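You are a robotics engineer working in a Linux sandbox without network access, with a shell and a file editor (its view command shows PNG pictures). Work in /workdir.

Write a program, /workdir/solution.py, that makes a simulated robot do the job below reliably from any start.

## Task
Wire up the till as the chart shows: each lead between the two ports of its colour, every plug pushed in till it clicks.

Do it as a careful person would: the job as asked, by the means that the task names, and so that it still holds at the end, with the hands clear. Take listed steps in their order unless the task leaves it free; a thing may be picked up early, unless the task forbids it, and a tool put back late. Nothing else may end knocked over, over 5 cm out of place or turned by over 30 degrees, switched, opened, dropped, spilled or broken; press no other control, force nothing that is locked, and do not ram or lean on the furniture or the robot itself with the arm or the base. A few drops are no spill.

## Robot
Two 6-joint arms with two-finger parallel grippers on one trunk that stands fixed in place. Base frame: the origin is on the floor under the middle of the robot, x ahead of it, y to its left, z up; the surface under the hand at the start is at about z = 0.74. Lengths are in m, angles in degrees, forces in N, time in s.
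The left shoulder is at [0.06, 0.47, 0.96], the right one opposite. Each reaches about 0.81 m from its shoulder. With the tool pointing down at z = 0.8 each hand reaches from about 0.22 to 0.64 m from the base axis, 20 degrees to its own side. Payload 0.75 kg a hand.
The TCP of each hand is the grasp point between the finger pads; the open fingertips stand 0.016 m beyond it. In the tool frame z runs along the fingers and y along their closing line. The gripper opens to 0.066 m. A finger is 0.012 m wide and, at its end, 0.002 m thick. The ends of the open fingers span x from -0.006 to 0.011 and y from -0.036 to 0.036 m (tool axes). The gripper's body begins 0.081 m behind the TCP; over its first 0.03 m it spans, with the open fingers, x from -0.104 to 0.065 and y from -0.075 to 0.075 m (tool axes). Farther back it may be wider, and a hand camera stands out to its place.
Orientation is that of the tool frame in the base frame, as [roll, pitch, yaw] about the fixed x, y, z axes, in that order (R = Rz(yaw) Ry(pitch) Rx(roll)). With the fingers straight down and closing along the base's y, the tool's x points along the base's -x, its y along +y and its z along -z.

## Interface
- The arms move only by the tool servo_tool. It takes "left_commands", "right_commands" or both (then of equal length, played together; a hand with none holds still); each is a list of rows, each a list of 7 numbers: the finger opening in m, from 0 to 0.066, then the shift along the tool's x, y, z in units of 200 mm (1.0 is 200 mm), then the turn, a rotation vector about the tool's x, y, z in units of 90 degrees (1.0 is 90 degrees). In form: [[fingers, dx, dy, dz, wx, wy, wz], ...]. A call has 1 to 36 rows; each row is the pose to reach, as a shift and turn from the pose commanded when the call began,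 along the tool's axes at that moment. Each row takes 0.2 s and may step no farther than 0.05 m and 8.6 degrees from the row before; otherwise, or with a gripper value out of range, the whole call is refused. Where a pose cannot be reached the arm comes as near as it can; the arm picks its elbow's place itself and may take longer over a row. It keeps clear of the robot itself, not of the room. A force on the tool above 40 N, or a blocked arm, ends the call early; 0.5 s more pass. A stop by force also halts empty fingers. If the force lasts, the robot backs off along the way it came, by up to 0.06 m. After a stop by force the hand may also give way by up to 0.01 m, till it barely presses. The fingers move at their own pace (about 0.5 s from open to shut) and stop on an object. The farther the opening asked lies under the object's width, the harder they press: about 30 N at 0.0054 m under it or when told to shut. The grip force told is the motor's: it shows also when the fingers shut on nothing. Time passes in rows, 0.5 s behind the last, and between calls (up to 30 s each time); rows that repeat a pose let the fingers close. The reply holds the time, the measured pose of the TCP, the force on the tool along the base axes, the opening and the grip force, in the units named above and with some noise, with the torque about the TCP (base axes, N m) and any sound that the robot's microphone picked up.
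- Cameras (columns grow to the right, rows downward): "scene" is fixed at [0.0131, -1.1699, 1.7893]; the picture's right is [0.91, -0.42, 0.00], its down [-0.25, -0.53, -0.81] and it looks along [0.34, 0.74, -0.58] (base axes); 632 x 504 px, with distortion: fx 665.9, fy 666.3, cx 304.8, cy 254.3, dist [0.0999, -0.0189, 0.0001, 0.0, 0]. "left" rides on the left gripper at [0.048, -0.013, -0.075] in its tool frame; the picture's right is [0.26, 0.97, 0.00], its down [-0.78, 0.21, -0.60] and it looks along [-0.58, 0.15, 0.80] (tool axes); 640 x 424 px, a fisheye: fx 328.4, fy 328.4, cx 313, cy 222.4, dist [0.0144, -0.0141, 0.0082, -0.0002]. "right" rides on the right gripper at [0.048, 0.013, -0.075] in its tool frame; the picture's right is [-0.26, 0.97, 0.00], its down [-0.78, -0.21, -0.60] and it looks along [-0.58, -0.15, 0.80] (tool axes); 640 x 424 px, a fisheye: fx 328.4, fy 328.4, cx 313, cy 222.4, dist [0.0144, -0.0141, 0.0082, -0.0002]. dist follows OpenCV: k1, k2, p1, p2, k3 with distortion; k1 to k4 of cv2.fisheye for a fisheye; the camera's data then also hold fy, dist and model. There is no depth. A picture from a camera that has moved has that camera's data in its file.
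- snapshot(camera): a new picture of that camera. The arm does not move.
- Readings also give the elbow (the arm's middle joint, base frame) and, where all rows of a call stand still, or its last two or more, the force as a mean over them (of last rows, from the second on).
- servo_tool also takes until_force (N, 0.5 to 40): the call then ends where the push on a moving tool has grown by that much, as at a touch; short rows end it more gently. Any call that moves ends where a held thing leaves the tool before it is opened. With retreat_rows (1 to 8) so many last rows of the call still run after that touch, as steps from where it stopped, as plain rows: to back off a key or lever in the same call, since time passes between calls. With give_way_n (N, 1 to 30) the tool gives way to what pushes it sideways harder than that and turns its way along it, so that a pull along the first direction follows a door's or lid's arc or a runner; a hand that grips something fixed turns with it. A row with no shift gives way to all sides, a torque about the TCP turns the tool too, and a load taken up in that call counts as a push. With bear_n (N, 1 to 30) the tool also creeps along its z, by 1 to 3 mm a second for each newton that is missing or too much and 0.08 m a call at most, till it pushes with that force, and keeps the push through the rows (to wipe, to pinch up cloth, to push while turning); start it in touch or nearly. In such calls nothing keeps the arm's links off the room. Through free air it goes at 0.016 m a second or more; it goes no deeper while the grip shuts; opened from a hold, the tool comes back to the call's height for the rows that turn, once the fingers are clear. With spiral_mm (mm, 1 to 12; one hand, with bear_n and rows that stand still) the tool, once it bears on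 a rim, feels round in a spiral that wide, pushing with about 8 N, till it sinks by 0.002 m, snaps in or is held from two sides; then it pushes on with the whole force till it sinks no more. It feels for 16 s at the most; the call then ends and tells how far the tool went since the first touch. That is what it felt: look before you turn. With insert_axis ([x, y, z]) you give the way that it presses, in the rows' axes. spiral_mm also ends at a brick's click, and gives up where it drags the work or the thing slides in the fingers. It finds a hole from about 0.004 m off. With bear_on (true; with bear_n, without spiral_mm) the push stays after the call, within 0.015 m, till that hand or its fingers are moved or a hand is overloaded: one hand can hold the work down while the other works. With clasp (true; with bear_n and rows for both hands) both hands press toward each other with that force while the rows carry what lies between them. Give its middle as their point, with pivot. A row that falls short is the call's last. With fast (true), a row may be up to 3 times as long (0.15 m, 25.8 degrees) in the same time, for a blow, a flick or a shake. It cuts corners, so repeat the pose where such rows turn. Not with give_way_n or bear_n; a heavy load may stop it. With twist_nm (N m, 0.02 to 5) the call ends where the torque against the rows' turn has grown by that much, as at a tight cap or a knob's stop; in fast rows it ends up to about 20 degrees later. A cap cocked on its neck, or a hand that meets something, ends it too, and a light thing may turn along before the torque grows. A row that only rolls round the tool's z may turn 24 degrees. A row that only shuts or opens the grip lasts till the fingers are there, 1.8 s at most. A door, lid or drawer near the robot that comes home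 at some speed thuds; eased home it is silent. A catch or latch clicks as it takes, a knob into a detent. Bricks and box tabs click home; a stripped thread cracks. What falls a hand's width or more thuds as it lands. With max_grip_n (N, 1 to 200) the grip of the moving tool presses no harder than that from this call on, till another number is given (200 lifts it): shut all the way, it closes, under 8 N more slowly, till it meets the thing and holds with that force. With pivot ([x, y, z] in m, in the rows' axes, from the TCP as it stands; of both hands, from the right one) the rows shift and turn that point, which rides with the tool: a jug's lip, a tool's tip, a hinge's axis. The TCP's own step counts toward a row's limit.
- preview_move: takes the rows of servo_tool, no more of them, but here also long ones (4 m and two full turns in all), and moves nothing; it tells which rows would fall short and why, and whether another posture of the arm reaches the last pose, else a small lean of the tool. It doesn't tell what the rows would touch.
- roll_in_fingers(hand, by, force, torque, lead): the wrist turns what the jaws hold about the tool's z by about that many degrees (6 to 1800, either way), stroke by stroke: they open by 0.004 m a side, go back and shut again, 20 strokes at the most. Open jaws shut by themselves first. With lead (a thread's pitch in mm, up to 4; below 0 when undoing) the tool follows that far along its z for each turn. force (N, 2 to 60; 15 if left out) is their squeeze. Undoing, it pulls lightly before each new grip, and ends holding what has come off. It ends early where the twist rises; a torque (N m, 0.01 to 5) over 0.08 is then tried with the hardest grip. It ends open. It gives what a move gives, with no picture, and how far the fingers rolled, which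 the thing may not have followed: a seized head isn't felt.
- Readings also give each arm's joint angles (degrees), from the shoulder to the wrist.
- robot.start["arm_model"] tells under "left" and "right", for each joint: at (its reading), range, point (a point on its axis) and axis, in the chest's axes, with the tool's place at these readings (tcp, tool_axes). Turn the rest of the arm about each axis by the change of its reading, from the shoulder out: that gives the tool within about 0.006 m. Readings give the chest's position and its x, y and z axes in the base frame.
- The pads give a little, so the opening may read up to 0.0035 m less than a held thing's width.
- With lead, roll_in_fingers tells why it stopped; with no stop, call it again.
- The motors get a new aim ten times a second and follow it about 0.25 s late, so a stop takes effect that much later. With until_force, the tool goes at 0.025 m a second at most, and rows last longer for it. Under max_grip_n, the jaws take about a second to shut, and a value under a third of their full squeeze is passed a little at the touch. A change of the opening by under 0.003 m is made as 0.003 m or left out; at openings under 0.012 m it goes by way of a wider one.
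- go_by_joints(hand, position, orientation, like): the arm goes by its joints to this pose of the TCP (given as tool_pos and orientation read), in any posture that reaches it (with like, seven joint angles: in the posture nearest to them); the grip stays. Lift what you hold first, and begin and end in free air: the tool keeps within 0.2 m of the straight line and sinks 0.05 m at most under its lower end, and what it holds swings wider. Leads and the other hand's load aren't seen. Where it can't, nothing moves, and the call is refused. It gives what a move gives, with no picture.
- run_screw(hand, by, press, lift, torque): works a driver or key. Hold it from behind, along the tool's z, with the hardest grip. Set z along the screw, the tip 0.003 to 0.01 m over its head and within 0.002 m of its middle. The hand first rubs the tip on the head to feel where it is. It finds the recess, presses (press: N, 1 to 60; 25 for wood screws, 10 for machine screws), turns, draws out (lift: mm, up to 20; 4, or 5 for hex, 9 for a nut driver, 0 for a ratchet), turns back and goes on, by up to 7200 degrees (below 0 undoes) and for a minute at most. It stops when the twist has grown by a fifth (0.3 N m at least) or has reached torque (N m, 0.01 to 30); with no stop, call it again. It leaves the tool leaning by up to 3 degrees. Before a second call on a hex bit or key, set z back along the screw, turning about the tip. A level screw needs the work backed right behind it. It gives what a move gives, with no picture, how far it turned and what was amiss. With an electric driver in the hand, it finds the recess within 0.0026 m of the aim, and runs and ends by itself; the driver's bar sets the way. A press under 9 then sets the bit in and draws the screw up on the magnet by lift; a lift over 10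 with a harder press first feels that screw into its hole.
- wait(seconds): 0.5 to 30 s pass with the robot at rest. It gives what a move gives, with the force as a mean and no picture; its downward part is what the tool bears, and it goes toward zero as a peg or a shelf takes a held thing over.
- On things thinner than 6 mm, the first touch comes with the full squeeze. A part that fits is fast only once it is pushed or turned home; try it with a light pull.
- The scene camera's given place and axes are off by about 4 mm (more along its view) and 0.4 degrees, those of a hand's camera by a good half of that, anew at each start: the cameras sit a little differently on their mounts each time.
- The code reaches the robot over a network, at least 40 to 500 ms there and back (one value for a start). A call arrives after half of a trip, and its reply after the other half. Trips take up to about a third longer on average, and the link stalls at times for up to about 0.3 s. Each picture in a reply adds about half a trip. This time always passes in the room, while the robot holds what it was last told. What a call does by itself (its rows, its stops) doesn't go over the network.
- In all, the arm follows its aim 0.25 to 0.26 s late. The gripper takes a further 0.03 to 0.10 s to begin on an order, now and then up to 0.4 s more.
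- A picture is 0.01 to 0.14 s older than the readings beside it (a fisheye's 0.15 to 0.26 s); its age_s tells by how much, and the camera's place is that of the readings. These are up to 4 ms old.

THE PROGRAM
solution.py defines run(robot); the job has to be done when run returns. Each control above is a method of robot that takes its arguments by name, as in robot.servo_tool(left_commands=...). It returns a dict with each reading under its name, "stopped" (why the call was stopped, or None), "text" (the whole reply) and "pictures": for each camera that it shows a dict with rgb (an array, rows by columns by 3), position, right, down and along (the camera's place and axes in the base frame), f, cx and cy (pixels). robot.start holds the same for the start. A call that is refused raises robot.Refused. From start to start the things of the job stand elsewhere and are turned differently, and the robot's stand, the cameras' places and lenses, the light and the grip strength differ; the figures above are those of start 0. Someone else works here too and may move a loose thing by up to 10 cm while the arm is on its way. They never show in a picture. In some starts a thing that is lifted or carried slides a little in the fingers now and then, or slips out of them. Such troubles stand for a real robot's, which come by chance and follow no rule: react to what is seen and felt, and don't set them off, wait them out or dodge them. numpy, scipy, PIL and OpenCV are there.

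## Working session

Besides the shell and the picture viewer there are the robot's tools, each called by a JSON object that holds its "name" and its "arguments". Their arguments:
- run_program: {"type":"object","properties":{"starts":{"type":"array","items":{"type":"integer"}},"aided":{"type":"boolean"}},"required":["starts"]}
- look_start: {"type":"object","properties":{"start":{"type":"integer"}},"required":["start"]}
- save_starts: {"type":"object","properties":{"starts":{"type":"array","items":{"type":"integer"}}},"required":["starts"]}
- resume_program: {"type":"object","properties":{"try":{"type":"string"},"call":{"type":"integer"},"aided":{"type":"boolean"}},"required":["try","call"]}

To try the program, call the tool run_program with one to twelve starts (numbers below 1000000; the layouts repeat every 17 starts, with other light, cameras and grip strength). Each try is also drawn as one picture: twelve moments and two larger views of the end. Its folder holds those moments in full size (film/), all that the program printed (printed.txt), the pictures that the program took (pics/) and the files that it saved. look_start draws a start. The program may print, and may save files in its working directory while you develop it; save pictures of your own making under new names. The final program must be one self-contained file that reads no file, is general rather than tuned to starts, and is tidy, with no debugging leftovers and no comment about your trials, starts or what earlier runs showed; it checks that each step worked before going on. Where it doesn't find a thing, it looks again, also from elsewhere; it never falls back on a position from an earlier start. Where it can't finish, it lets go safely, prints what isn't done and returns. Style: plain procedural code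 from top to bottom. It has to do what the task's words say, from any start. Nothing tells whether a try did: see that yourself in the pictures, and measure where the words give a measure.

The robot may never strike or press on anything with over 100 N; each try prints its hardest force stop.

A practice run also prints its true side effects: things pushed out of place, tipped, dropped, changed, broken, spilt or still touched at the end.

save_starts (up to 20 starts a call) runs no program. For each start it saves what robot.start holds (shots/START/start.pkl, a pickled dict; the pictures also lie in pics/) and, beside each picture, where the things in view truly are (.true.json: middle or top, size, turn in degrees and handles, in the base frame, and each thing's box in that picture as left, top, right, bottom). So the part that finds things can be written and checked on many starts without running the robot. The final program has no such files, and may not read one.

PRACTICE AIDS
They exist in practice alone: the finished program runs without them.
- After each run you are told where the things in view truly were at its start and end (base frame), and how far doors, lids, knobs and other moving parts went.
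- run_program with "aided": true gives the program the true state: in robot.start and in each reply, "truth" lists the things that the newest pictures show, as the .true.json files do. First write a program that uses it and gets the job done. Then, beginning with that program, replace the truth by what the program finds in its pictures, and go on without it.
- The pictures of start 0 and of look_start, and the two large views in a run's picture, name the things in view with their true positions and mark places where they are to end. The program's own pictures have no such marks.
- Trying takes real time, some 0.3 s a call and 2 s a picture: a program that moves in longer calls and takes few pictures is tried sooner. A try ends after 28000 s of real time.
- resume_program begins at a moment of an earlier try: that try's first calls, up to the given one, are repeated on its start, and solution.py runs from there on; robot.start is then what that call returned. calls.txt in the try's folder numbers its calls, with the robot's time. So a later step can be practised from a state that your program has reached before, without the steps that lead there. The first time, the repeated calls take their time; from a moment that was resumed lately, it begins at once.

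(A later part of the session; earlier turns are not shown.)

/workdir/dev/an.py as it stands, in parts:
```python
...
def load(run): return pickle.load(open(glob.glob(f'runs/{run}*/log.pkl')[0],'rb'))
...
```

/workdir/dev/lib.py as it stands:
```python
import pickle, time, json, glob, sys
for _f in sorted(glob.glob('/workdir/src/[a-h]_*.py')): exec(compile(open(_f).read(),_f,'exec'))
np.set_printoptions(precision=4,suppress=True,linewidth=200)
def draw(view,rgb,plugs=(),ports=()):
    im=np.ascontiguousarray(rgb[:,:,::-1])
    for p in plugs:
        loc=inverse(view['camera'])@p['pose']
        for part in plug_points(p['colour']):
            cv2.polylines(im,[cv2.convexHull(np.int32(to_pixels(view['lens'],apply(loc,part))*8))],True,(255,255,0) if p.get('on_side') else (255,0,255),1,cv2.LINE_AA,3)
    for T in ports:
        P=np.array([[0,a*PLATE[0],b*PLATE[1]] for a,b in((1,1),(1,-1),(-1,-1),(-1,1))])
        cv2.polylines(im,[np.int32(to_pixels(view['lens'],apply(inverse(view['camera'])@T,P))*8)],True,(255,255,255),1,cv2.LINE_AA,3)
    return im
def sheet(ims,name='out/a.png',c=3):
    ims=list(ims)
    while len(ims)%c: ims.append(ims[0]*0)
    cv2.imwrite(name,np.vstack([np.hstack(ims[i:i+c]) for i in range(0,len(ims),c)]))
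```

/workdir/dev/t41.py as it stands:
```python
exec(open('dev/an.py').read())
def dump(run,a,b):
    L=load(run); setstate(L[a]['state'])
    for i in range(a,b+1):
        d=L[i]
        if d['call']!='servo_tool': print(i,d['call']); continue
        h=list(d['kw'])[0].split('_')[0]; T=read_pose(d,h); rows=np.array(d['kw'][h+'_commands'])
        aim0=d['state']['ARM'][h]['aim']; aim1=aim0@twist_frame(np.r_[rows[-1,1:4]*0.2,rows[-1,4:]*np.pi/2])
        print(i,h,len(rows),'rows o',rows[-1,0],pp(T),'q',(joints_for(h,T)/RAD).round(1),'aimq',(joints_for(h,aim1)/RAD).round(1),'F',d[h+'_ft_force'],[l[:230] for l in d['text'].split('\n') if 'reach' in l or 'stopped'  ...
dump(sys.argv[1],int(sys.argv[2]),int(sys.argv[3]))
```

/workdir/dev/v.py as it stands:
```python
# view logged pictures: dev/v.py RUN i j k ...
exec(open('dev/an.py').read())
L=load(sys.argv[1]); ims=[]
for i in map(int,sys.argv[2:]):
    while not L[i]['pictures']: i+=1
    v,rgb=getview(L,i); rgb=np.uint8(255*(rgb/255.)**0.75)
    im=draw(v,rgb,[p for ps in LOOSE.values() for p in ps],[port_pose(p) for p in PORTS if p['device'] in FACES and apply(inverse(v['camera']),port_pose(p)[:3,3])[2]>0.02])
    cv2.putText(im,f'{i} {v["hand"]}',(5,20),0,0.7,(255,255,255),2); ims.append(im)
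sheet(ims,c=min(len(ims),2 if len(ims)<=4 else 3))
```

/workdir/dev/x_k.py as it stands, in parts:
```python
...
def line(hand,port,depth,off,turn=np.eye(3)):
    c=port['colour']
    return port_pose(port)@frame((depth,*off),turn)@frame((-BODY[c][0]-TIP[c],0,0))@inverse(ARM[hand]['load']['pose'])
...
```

View /workdir/out/a.png

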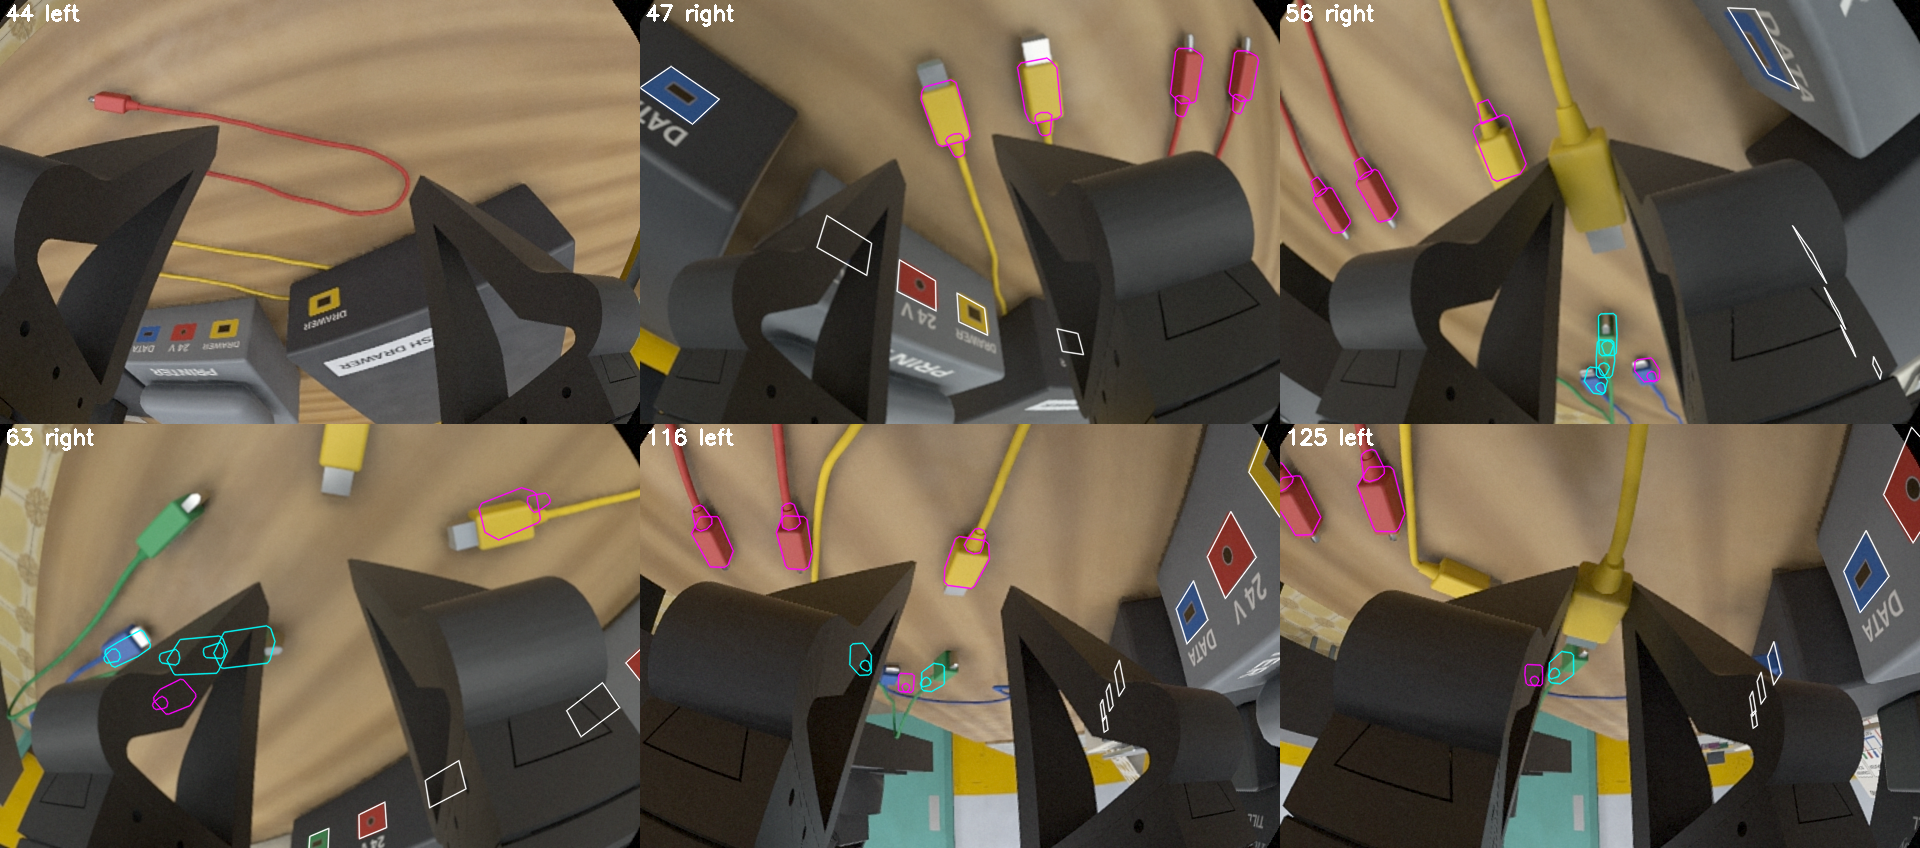

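View /workdir/runs/044_start10/film.png

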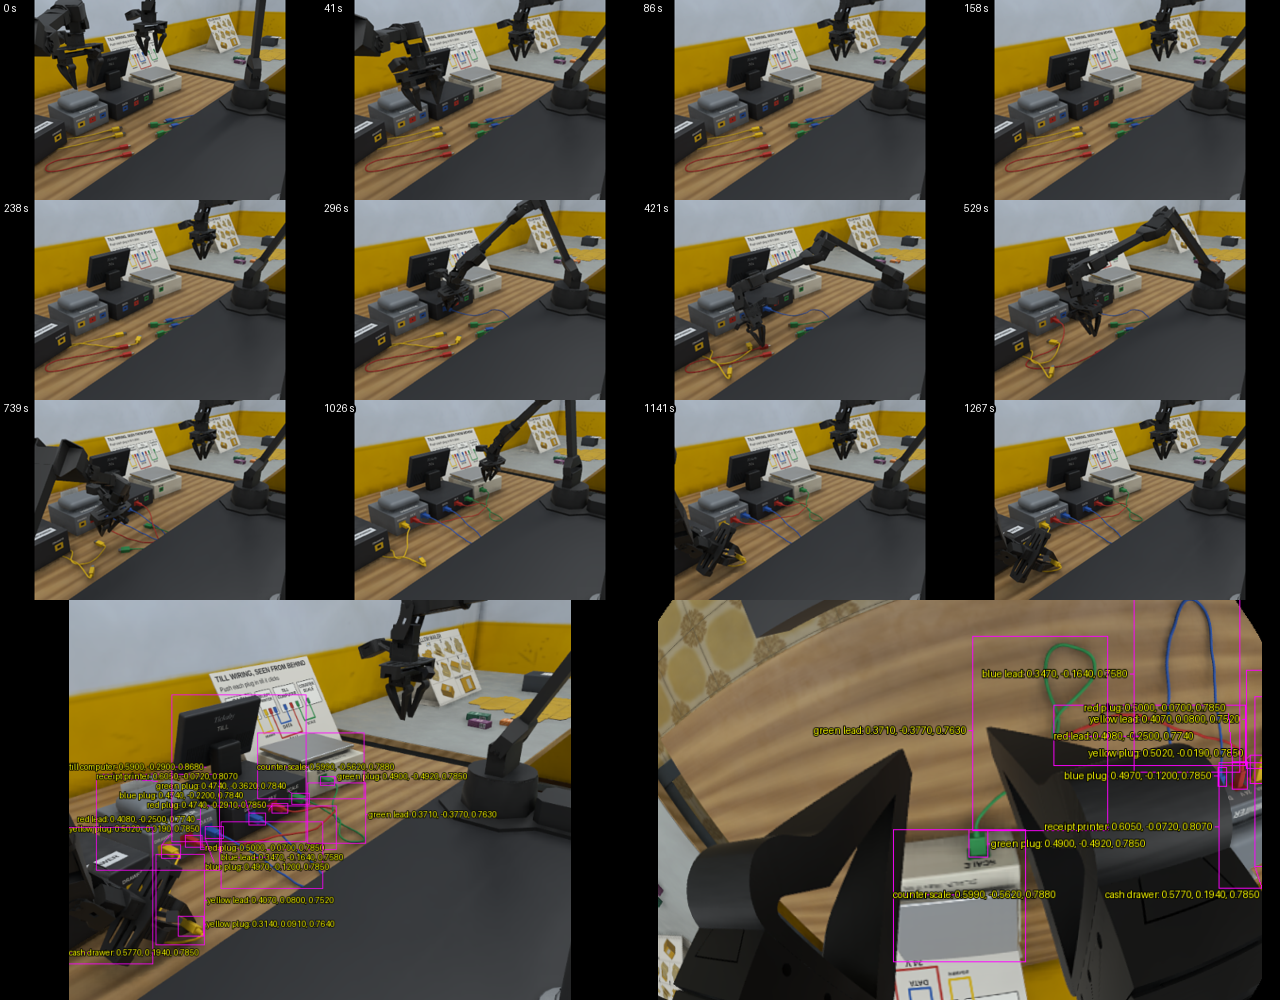

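```bash
cd /workdir; ls shots | tr '\n' ' '; ls shots/10 shots/10/pics; python - <<'E'
import json
print(json.dumps(json.load(open('/workdir/shots/10/pics/000_scene.true.json')))[:2500])
E
cat dev/mont.py
```

```text
0 1 10 11 12 13 14 15 16 2 3 4 5 6 7 8 9 shots/10:
pics
start.pkl

shots/10/pics:
000_left.json
000_left.png
000_left.true.json
000_right.json
000_right.png
000_right.true.json
000_scene.json
000_scene.png
000_scene.true.json
{"time_s": 0.0, "things": [{"name": "yellow lead", "centre": [0.491, 0.022, 0.743], "corners": [[0.411, -0.071, 0.746], [0.453, -0.095, 0.746], [0.552, 0.107, 0.742], [0.525, 0.122, 0.742]], "top_z": 0.747, "box": [55, 327, 196, 379]}, {"name": "yellow plug", "centre": [0.399, -0.093, 0.746], "size": [0.017, 0.013, 0.053], "yaw": 151.0, "tilt": 90, "foot_top_z": [0.74, 0.753], "box": [195, 332, 231, 348]}, {"name": "yellow plug", "centre": [0.441, -0.116, 0.746], "size": [0.017, 0.013, 0.053], "yaw": 151.0, "tilt": 90, "foot_top_z": [0.74, 0.753], "box": [188, 318, 222, 333]}, {"name": "red lead", "centre": [0.383, 0.089, 0.743], "corners": [[0.299, 0.0, 0.746], [0.339, -0.025, 0.746], [0.451, 0.167, 0.742], [0.424, 0.185, 0.742]], "top_z": 0.747, "box": [26, 372, 215, 434]}, {"name": "red plug", "centre": [0.287, -0.019, 0.746], "size": [0.013, 0.013, 0.05], "yaw": 148.0, "tilt": 90, "foot_top_z": [0.74, 0.753], "box": [214, 381, 252, 398]}, {"name": "red plug", "centre": [0.327, -0.044, 0.746], "size": [0.013, 0.013, 0.05], "yaw": 148.0, "tilt": 90, "foot_top_z": [0.74, 0.753], "box": [206, 362, 243, 378]}, {"name": "blue lead", "centre": [0.24, -0.425, 0.743], "corners": [[0.183, -0.507, 0.742], [0.214, -0.526, 0.742], [0.311, -0.326, 0.746], [0.264, -0.303, 0.746]], "top_z": 0.747, "box": [352, 289, 401, 301]}, {"name": "blue plug",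 "centre": [0.275, -0.283, 0.746], "size": [0.017, 0.013, 0.049], "yaw": -28.0, "tilt": 90, "foot_top_z": [0.74, 0.753], "box": [338, 309, 367, 324]}, {"name": "blue plug", "centre": [0.32, -0.305, 0.746], "size": [0.017, 0.013, 0.049], "yaw": -23.0, "tilt": 90, "foot_top_z": [0.74, 0.753], "box": [324, 297, 352, 310]}, {"name": "green lead", "centre": [0.239, -0.331, 0.756], "corners": [[0.181, -0.424, 0.758], [0.181, -0.424, 0.763], [0.324, -0.246, 0.75], [0.269, -0.211, 0.75]], "top_z": 0.787, "box": [316, 298, 387, 334]}, {"name": "green plug", "centre": [0.276, -0.189, 0.75], "size": [0.021, 0.013, 0.049], "yaw": -31.0, "tilt": 90, "foot_top_z": [0.74, 0.761], "box": [303, 328, 332, 347]}, {"name": "green plug", "centre": [0.34, -0.23, 0.75], "size": [0.021, 0.013, 0.049], "yaw": -40.0, "tilt": 90, "foot_top_z": [0.74, 0.761], "box": [286, 307, 317, 323]}, {"name": "till computer", "centre": [0.59, -0.29, 0.868], "size": [0.24, 0.2, 0.256], "yaw": -90.0, "tilt": 0, "foot_top_z": [0.74, 0.996], "box": [129, 119, 298, 304]}, {"name": "receipt printer", "centre": [0.606, -0.07, 0.807], "size": [0.16, 0.18, 0.135], "yaw": -
import pickle, numpy as np, cv2, sys
for cam in ['scene','left','right']:
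  for part,rng in enumerate([range(0,9),range(9,17)]):
    ims=[]
    for s in rng:
        d=pickle.load(open(f'shots/{s}/start.pkl','rb'))
        im=d['pictures'][cam]['rgb'][:,:,::-1].copy()
        if cam=='scene': 
            print(s,im.shape,d['pictures'][cam]['position'],d['pictures'][cam]['f'],d['left_tool_pos'],d['right_tool_pos'],d['chest position'])
            im=cv2.resize(im,(632,504))
        im=cv2.resize(im,(640,im.shape[0] if cam=='scene' else 424))
        cv2.putText(im,str(s),(5,25),0,1,(0,0,255),2)
        ims.append(im)
    while len(ims)<9: ims.append(ims[0]*0)
    cv2.imwrite(f'out/m_{cam}{part}.png',np.vstack([np.hstack(ims[i*3:i*3+3]) for i in range(3)]))
```

```bash
cd /workdir; cat > dev/t50.py <<'E'
# top view of all layouts from truth
import pickle, numpy as np, cv2
COL={'yellow':(0,200,230),'red':(0,0,230),'blue':(230,80,0),'green':(0,170,0)}
ims=[]
for s in range(17):
    d=pickle.load(open(f'shots/{s}/start.pkl','rb'))
    import json
    T={}
    for cam in ('scene','left','right'):
        for t in json.load(open(f'shots/{s}/pics/000_{cam}.true.json'))['things']: T[(t['name'],tuple(t['centre']))]=t
    im=np.full((300,640,3),255,np.uint8); k=480
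    px=lambda p:(int(280-p[1]*k),int(300-(p[0]-0.13)*k))
    cv2.line(im,px((0.174,1)),px((0.174,-1)),(0,0,0),1)
    for t in T.values():
        c=t['name'].split()[0]
        if 'lead' in t['name']: cv2.polylines(im,[np.array([px(p) for p in t['corners']])],True,COL[c],1)
        elif 'plug' in t['name']:
            a=np.radians(t['yaw']+90); e=np.array([np.cos(a),np.sin(a)])*0.024
            cv2.line(im,px(np.array(t['centre'][:2])-e),px(np.array(t['centre'][:2])+e),COL[c],6)
        elif any(n in t['name'] for n in('till c','printer','drawer','scale')):
            a=np.radians(t['yaw']); R=np.array([[np.cos(a),-np.sin(a)],[np.sin(a),np.cos(a)]])
            P=[np.array(t['centre'][:2])+R@(np.array(t['size'][:2])/2*q) for q in((1,1),(1,-1),(-1,-1),(-1,1))]
            cv2.polylines(im,[np.array([px(p) for p in P])],True,(60,60,60),1)
    cv2.putText(im,str(s),(5,25),0,1,(0,0,0),2); cv2.rectangle(im,(0,0),(639,299),(0,0,0),1); ims.append(im)
ims.append(ims[0]*0)
cv2.imwrite('out/a.png',np.vstack([np.hstack(ims[i*3:i*3+3]) for i in range(6)]))
E
python dev/t50.py
```

```text
(no output)
```

View /workdir/out/a.png

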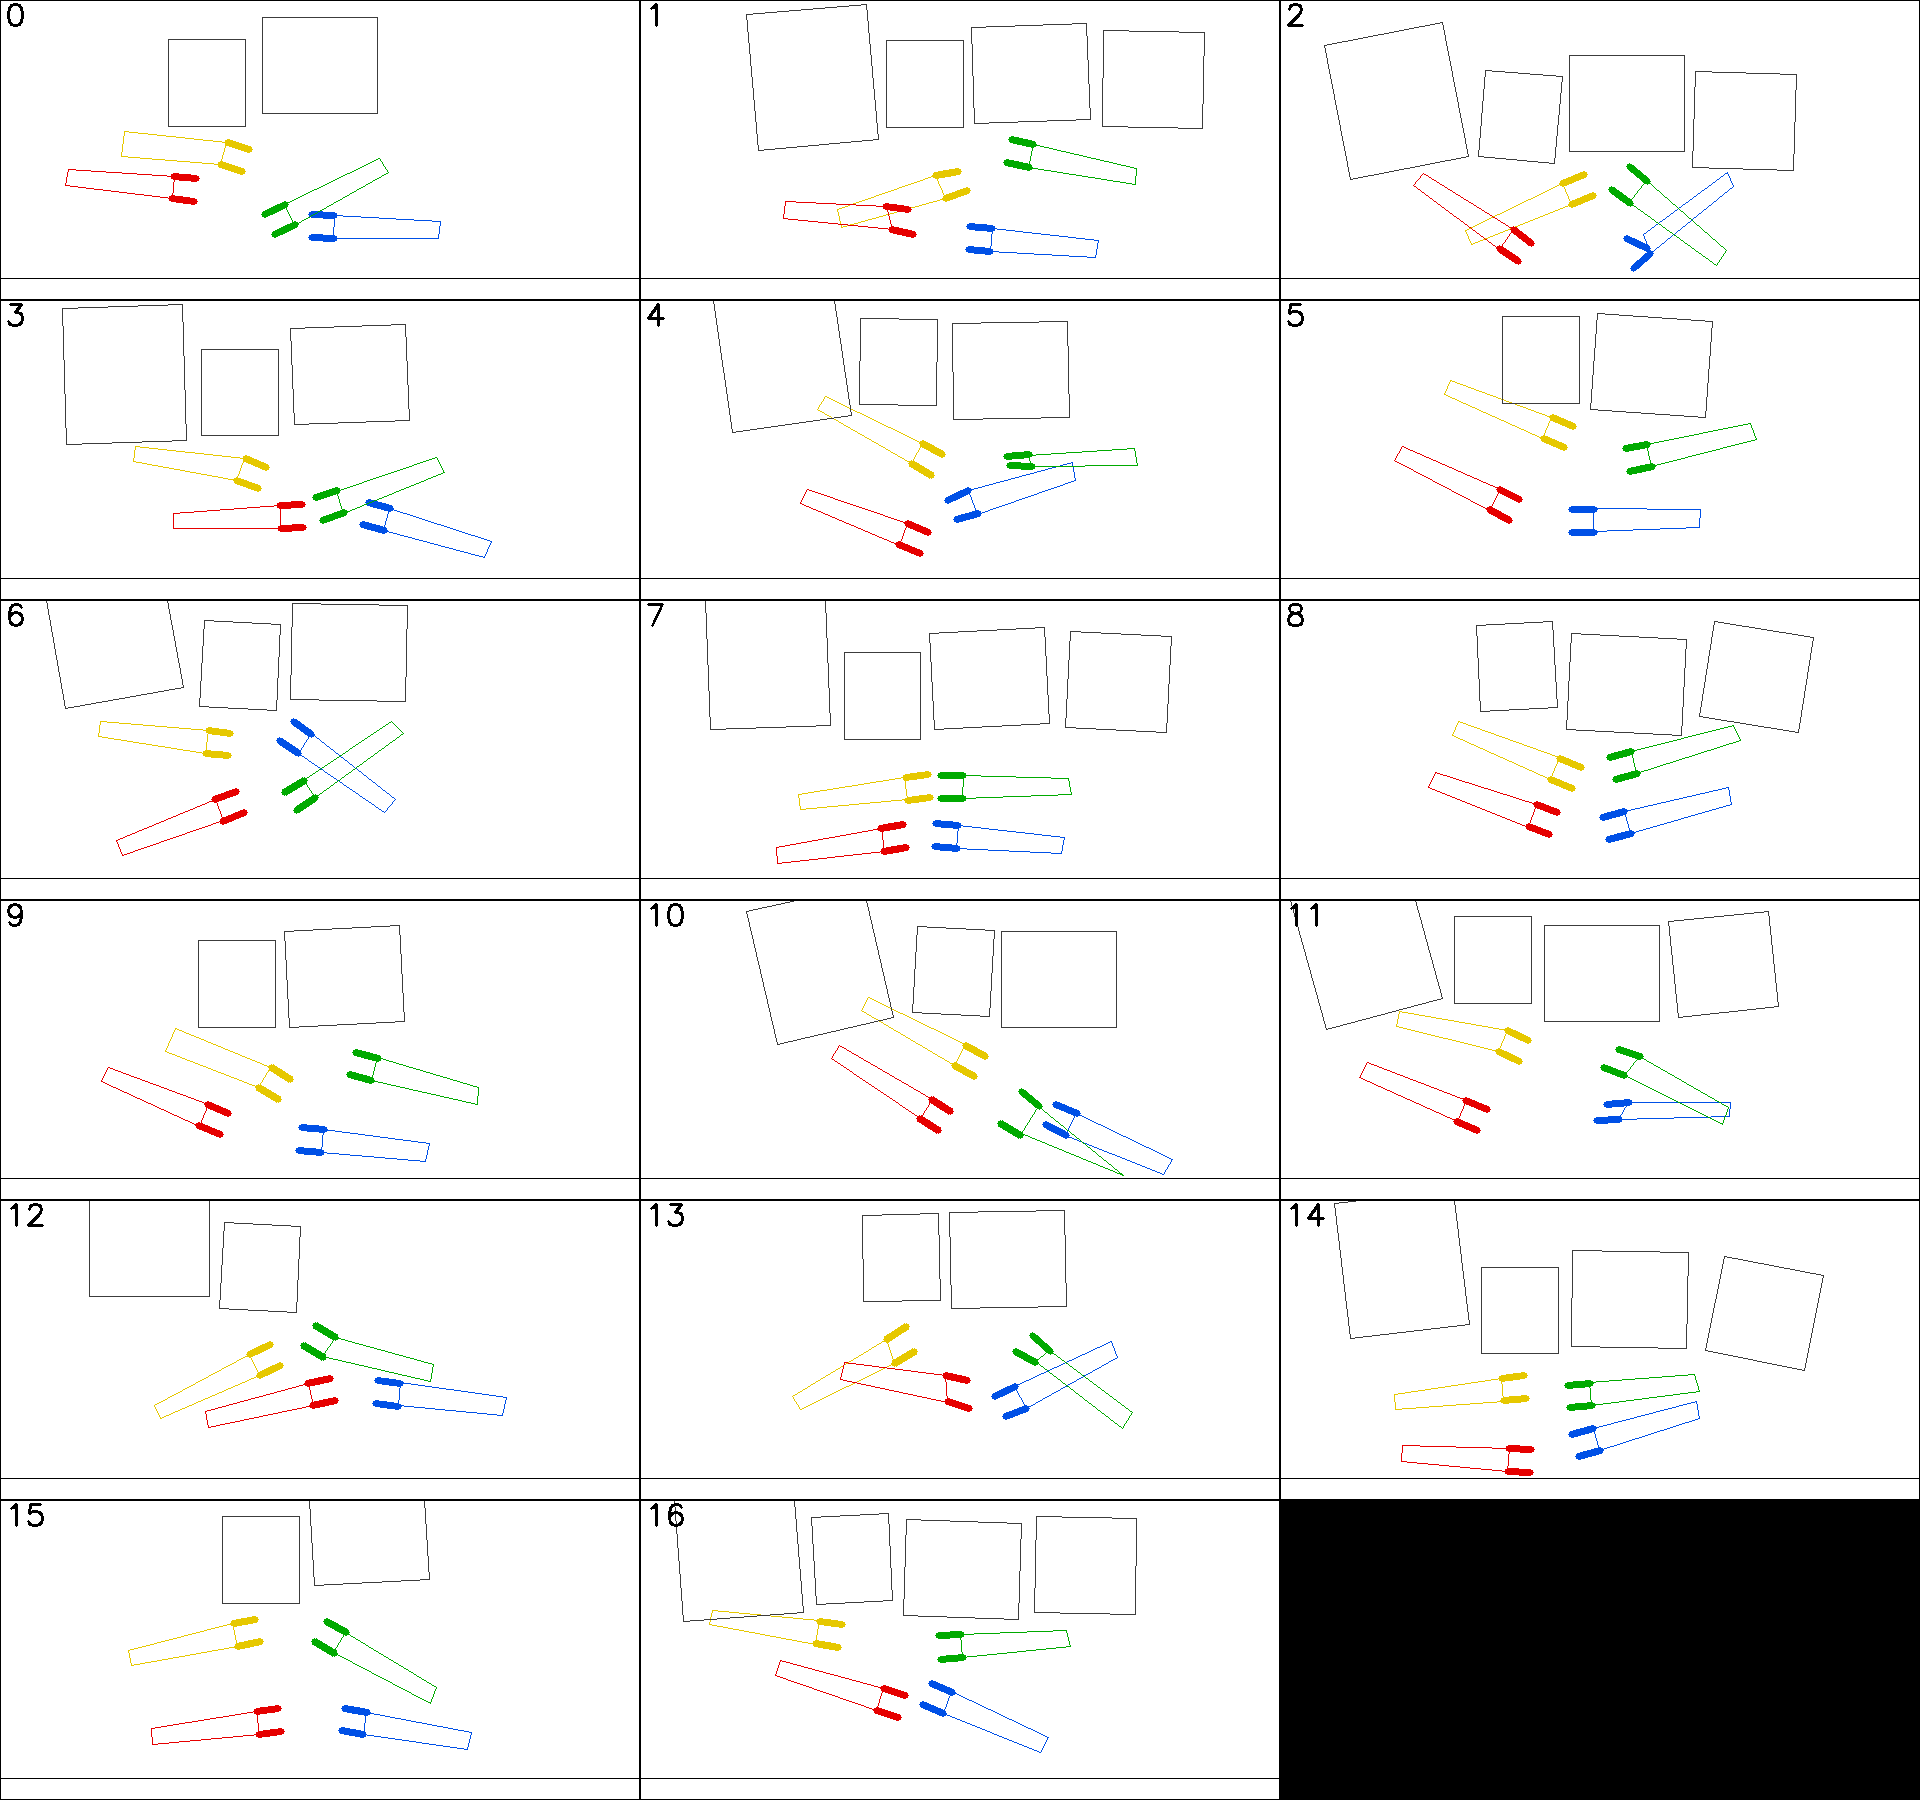

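```bash
cd /workdir; cat > /tmp/a.py <<'E'
exec(open('dev/an.py').read())
for run in sys.argv[1:]:
    L=load(run); last=None; lastd=None
    print(run)
    for i,d in enumerate(L):
        for t in d.get('truth',[]) if d['pictures'] else []:
            if 'yellow lead' in t['name'] and (last is None or np.abs(np.array(t['corners'])-last).max()>0.02): last=np.array(t['corners']); print(i,'lead',t['corners'])
            if 'drawer' in t['name'] and (lastd is None or np.abs(np.array(t['centre'])-lastd).max()>0.002): lastd=np.array(t['centre']); print(i,'DRAWER',t['centre'],t['yaw'],t['foot_top_z'])
    del L
E
python /tmp/a.py 044_start4 044_start5 044_start10; grep -n -A3 "pick yellow" runs/044_start4/printed.txt runs/044_start5/printed.txt | grep -v sight | cut -c1-200
```

```text
044_start4
0 lead [[0.414, 0.018, 0.746], [0.456, -0.005, 0.746], [0.554, 0.197, 0.742], [0.527, 0.213, 0.742]]
0 DRAWER [0.638, 0.286, 0.785] -82.0 [0.74, 0.831]
37 lead [[0.418, 0.021, 0.794], [0.456, -0.005, 0.746], [0.554, 0.197, 0.742], [0.532, 0.213, 0.742]]
40 lead [[0.406, 0.112, 0.774], [0.456, -0.005, 0.746], [0.554, 0.197, 0.742], [0.531, 0.21, 0.742]]
61 lead [[0.456, -0.005, 0.746], [0.456, -0.005, 0.746], [0.554, 0.197, 0.742], [0.531, 0.21, 0.742]]
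77 lead [[0.427, 0.124, 0.75], [0.46, 0.002, 0.796], [0.554, 0.197, 0.742], [0.531, 0.21, 0.742]]
80 lead [[0.407, 0.173, 0.779], [0.445, 0.11, 0.774], [0.549, 0.157, 0.742], [0.546, 0.209, 0.742]]
99 lead [[0.425, 0.127, 0.758], [0.479, 0.095, 0.784], [0.555, 0.189, 0.742], [0.536, 0.211, 0.742]]
044_start5
0 lead [[0.467, 0.036, 0.746], [0.511, 0.017, 0.746], [0.587, 0.228, 0.742], [0.559, 0.241, 0.742]]
22 DRAWER [0.718, 0.288, 0.785] -84.0 [0.74, 0.831]
35 lead [[0.467, 0.036, 0.746], [0.52, 0.027, 0.784], [0.587, 0.228, 0.742], [0.559, 0.241, 0.742]]
38 lead [[0.442, 0.091, 0.791], [0.467, 0.036, 0.746], [0.59, 0.22, 0.742], [0.564, 0.242, 0.742]]
58 lead [[0.467, 0.036, 0.747], [0.467, 0.036, 0.747], [0.59, 0.22, 0.742], [0.564, 0.242, 0.742]]
72 lead [[0.463, 0.038, 0.802], [0.463, 0.038, 0.802], [0.59, 0.22, 0.742], [0.573, 0.239, 0.742]]
76 lead [[0.436, 0.225, 0.757], [0.501, 0.089, 0.785], [0.59, 0.216, 0.742], [0.46, 0.252, 0.742]]
95 lead [[0.455, 0.232, 0.745], [0.496, 0.089, 0.785], [0.588, 0.202, 0.742], [0.584, 0.225, 0.742]]
197 lead [[0.454, 0.221, 0.746], [0.501, 0.089, 0.785], [0.59, 0.216, 0.742], [0.494, 0.246, 0.742]]
365 lead [[0.455, 0.229, 0.745], [0.497, 0.088, 0.785], [0.588, 0.202, 0.742], [0.584, 0.225, 0.742]]
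044_start10
0 lead [[0.411, -0.071, 0.746], [0.453, -0.095, 0.746], [0.552, 0.107, 0.742], [0.525, 0.122, 0.742]]
0 DRAWER [0.62, 0.208, 0.785] -77.0 [0.74, 0.831]
56 lead [[0.411, -0.071, 0.746], [0.457, -0.086, 0.802], [0.552, 0.107, 0.742], [0.525, 0.122, 0.742]]
63 lead [[0.307, -0.087, 0.747], [0.309, -0.091, 0.747], [0.509, 0.081, 0.742], [0.5, 0.097, 0.742]]
63 DRAWER [0.601, 0.203, 0.785] -81.0 [0.74, 0.831]
138 lead [[0.287, 0.137, 0.749], [0.35, -0.007, 0.749], [0.481, 0.091, 0.742], [0.476, 0.113, 0.742]]
138 DRAWER [0.588, 0.213, 0.785] -87.0 [0.74, 0.831]
160 lead [[0.288, 0.137, 0.749], [0.359, 0.005, 0.788], [0.483, 0.096, 0.742], [0.476, 0.113, 0.742]]
163 lead [[0.287, 0.135, 0.748], [0.375, -0.01, 0.754], [0.483, 0.096, 0.742], [0.472, 0.114, 0.742]]
176 lead [[0.287, 0.134, 0.748], [0.406, -0.004, 0.751], [0.483, 0.101, 0.742], [0.294, 0.137, 0.753]]
202 lead [[0.286, 0.133, 0.748], [0.38, -0.008, 0.747], [0.483, 0.096, 0.742], [0.472, 0.114, 0.742]]
297 lead [[0.288, 0.127, 0.748], [0.383, -0.007, 0.803], [0.483, 0.096, 0.742], [0.472, 0.114, 0.742]]
300 lead [[0.286, 0.107, 0.748], [0.421, -0.021, 0.787], [0.483, 0.101, 0.742], [0.472, 0.114, 0.742]]
302 lead [[0.287, 0.099, 0.748], [0.441, -0.019, 0.787], [0.483, 0.101, 0.742], [0.293, 0.103, 0.754]]
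317 lead [[0.291, 0.069, 0.748], [0.477, -0.019, 0.784], [0.482, 0.106, 0.742], [0.296, 0.075, 0.754]]
420 lead [[0.312, 0.055, 0.804], [0.477, -0.019, 0.784], [0.482, 0.106, 0.742], [0.395, 0.096, 0.767]]
431 lead [[0.314, 0.026, 0.75], [0.477, -0.02, 0.785], [0.48, 0.11, 0.742], [0.392, 0.095, 0.755]]
446 lead [[0.318, 0.027, 0.807], [0.477, -0.02, 0.785], [0.482, 0.106, 0.742], [0.39, 0.093, 0.768]]
runs/044_start4/printed.txt:14:[26] t=63.1 pick yellow [409.1  -1.8 745.9] [  -0.    -2.5 -118.8] left t25 l0 a-4 s14 -> printer 0.0
runs/044_start4/printed.txt-17-[37]    check_load -> True [-1.4  1.5 16.8] tilt 24.2 side False firm True w 0.016
--
runs/044_start4/printed.txt:29:[66] t=187.6 pick yellow [451.  -25.5 747.8] [  -1.3    1.8 -117.6] left t25 l10 a-4 s14 -> cash drawer 0.9
runs/044_start4/printed.txt-32-[77]    check_load -> True [-2.3  1.5 16.3] tilt 22.6 side False firm True w 0.016
--
runs/044_start5/printed.txt:14:[26] t=69.5 pick yellow [505.1  -5.9 746.2] [  -0.3   -0.7 -114. ] left t10 l20 a-4 s8 -> cash drawer 2.5
runs/044_start5/printed.txt-17-[35]    check_load -> True [-1.1  1.  15.8] tilt 8.3 side False firm True w 0.0161
--
runs/044_start5/printed.txt:29:[63] t=195.7 pick yellow [460.2  12.6 745.6] [  -0.3    0.7 -113.3] left t20 l10 a-4 s14 -> cash drawer 0.8
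runs/044_start5/printed.txt-32-[72]    check_load -> True [-3.2  1.3 18.8] tilt 19.0 side False firm True w 0.0162
```

View /workdir/runs/044_start4/film.png

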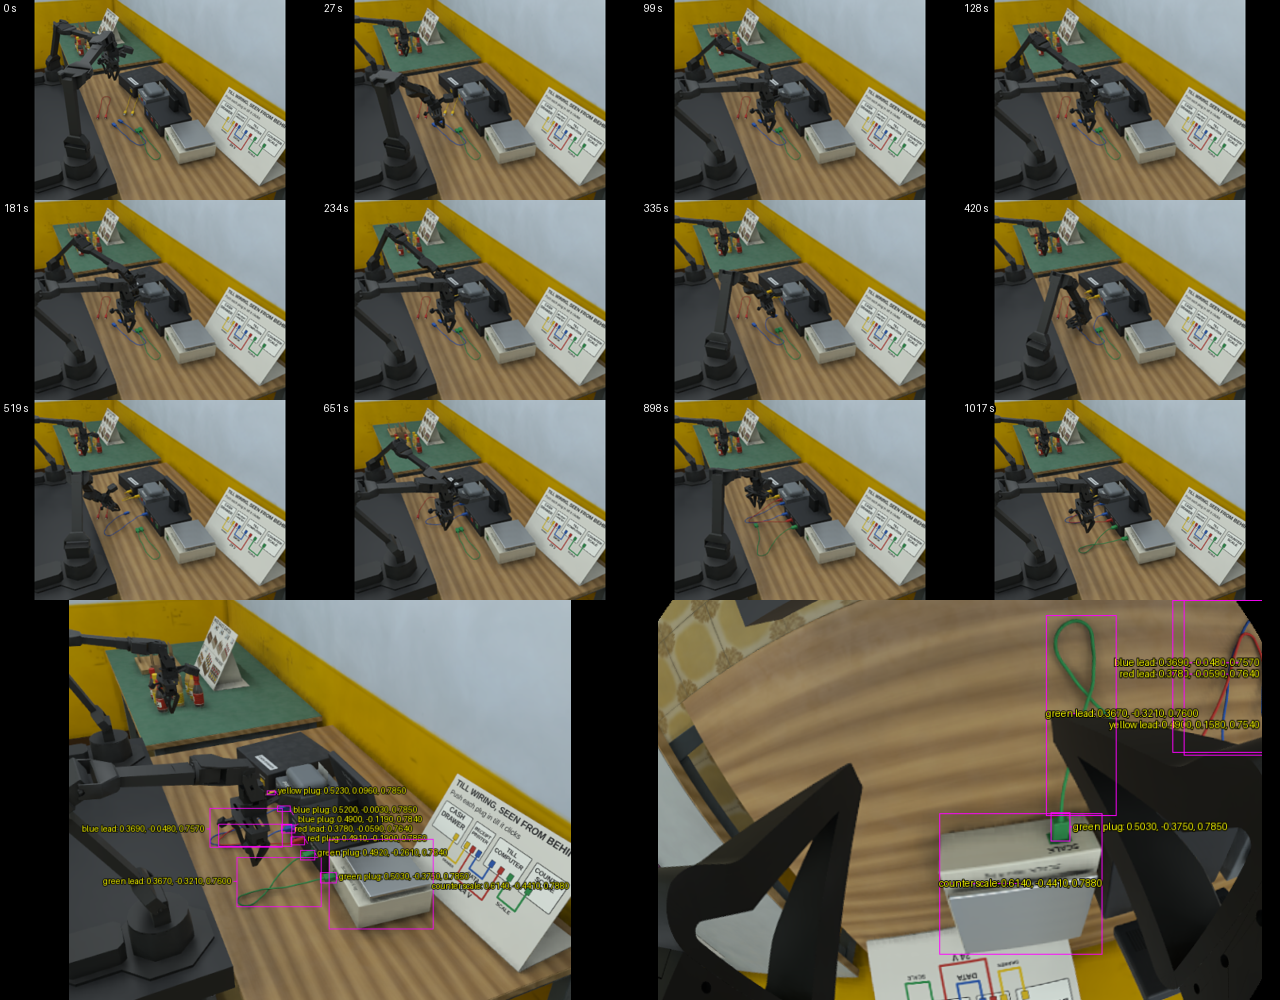

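```bash
cd /workdir; awk '/^\[5[12][0-9]\]/{f=1} f{print; n++} n>26{exit}' runs/044_start14/printed.txt | cut -c1-200; python dev/v.py 044_start14 528 531 538 541 545 549; python dev/t41.py 044_start4 108 116 | cut -c1-250; grep -n -B4 -A3 "\[113\]" runs/044_start4/printed.txt | cut -c1-200
```

```text
[511] t=1408.1 lay_down [-18.7  -0.    9. ] tilt -9.9 side False firm False w 0.0017
[518]    lay_down -> []
[518]    tug -> []
Trying again: the red lead had to be moved first.
[518] t=1419.7 search red
[527] t=1445.8 pick red [204.1  -6.  747.4] [   3.4   -0.9 -140.3] left t40 l20 a-22 s8 -> None 6.7
[530]    sight -> red [204.3  -7.1 746.8] [  -0.3    0.2 -140.1] rim 0.061 [([0.195, -0.004, 0.746], 130.0, 90), ([0.422, 0.084, 0.784], -90.0, 92)]
[533]    sight -> red [204.7  -6.8 746.3] [   2.1    0.5 -139.8] rim 0.045 [([0.195, -0.004, 0.746], 130.0, 90), ([0.422, 0.084, 0.784], -90.0, 92)]
[540]    check_load -> True [ 5.7 -0.1  9.4] tilt 46.8 side False firm True w 0.013
[540]    pick -> [ 5.7 -0.1  9.4] tilt 46.8 side False firm True w 0.013
[540] t=1484.1 lay_down [ 5.7 -0.1  9.4] tilt 46.8 side False firm True w 0.013
[548]    lay_down -> ['red [ 371.5 -106.7  748.1] [  0.5   4.3 -43.1]']
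[548] t=1504.9 pick red [ 371.5 -106.7  748.1] [  0.5   4.3 -43.1] right t25 l10 a3 s14 -> till 1.2
   [549] !! stopped=None heard=pop []
Trying again: the red plug is not where it was.
[551] t=1518.6 search blue
[604] t=1698.2 pick blue [262.8 382.1 748.1] [ -4.2   0.2 -59.3] left t-10 l0 a-22 s14 -> None 5.3
[606]    sight -> blue [263.9 381.7 749.3] [ -5.3  -2.2 -57.1] rim 0.067 [([0.264, 0.375, 0.784], 178.0, 92), ([0.251, 0.384, 0.751], -148.0, 90)]
   [607] !! stopped=stopped in row 4 (left hand): the force on the tool passed its limit at 55 N (the readings are from after the stop); the commanded pose is now the measured one heard=None ['stopped
Trying again: the left arm was held up.
[609] t=1711.8 pick blue [263.9 381.7 749.3] [ -5.3  -2.2 -57.1] left t10 l0 REV a-9 s14 -> None 4.6
Trying again: the blue plug is not where it was.
[611] t=1721.7 search blue
[663] t=1893.8 pick blue [262.3 383.7 745.3] [ -6.    3.2 -58.6] left t10 l-10 a-22 s14 -> None 5.9
[665]    sight -> blue [264.4 382.1 749.7] [  5.3   1.3 -56.5] rim 0.058 [([0.264, 0.375, 0.783], 178.0, 97), ([0.251, 0.384, 0.751], -148.0, 90)]
[667]    sight -> blue [260.2 386.  757.9] [ -0.4  13.5 -59. ] rim 0.055 [([0.264, 0.374, 0.776], 176.0, 113), ([0.25, 0.384, 0.75], -148.0, 90)]
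   [668] !! stopped=None heard=pop []
108 snapshot
109 left 6 rows o 0.027 [278.6   6.4 757.6] [179.7  23.4  66.2] q [ 57.4  41.6  91.3  32.2  38.  -80.4] aimq [ 57.7  42.1  91.1  31.9  37.5 -80.1] F [-5.0, 9.2, 4.8] []
110 left 3 rows o 0.027 [278.9   5.1 756.6] [179.4  23.5  66.1] q [ 57.5  41.8  91.2  32.3  37.6 -80.5] aimq [ 57.9  42.7  90.8  32.1  37.2 -80.2] F [-4.1, 12.1, 9.6] []
111 left 3 rows o 0.027 [279.1   4.6 756.6] [179.3  23.3  66.3] q [ 57.6  41.8  91.1  31.9  37.5 -79.9] aimq [ 58.1  43.   90.9  31.8  37.  -79.8] F [-3.9, 14.1, 14.7] []
112 left 3 rows o 0.027 [279.1   4.6 756.6] [179.3  23.3  66.3] q [ 57.6  41.8  91.1  31.9  37.5 -79.9] aimq [ 58.3  43.3  91.6  32.   36.9 -80.1] F [4.4, 2.5, 17.5] []
113 left 5 rows o 0.0 [278.4   4.4 756.4] [179.3  23.5  66.3] q [ 57.7  41.8  91.2  32.3  37.3 -80.2] aimq [ 58.3  43.3  91.6  32.   36.9 -80.1] F [-0.5, 0.5, -1.0] ['stopped in row 1 (left hand): the force on the tool passed its limit at 40 N (the r
114 left 2 rows o 0.0 [278.3   4.4 756.4] [179.2  23.5  66.2] q [ 57.7  41.7  91.3  32.3  37.2 -80.3] aimq [ 57.8  42.3  91.6  32.3  37.1 -80.3] F [4.1, -3.3, 4.0] []
115 left 5 rows o 0.0242 [276.9   5.  756.7] [179.6  23.3  66.4] q [ 57.8  41.6  91.3  32.   37.6 -79.8] aimq [ 57.8  42.3  91.6  32.3  37.1 -80.3] F [-1.9, 3.5, 7.8] []
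116 left 5 rows o 0.0242 [285.5  23.2 798.6] [179.6  22.9  66.8] q [ 55.8  34.9  94.2  29.2  41.5 -77.8] aimq [ 55.6  33.4  94.8  29.7  41.4 -78.5] F [7.1, -9.9, -7.0] []
43-[104]    plug_in -> True
44-[104] t=277.6 pick red [289.    2.4 746.6] [   0.6    0.7 -112.3] left t25 l0 a-4 s14 -> printer 0.0
45-[106]    sight -> red [285.7  -0.2 745.6] [  -0.2   -0.4 -111.1] rim 0.072 [([0.236, 0.022, 0.746], 159.0, 90), ([0.28, 0.004, 0.746], 159.0, 90)]
46-[108]    sight -> red [285.9   0.2 745.9] [   1.4   -0.  -110.7] rim 0.068 [([0.236, 0.022, 0.746], 159.0, 90), ([0.28, 0.004, 0.746], 159.0, 90)]
47:   [113] !! stopped=stopped in row 1 (left hand): the force on the tool passed its limit at 40 N (the readings are from after the stop); the commanded pose is now the measured one heard=None ['stop
48-Trying again: the left arm was held up.
49-[116] t=302.9 pick blue [353.1 -81.1 746.8] [  0.5  -0.2 114.9] right t25 l0 a-4 s14 -> till 0.0
50-[119]    sight -> blue [353.3 -81.6 746.7] [ -1.6   0.7 114.4] rim 0.073 [([0.304, -0.099, 0.746], 15.0, 90), ([0.348, -0.079, 0.746], 25.0, 90)]
```

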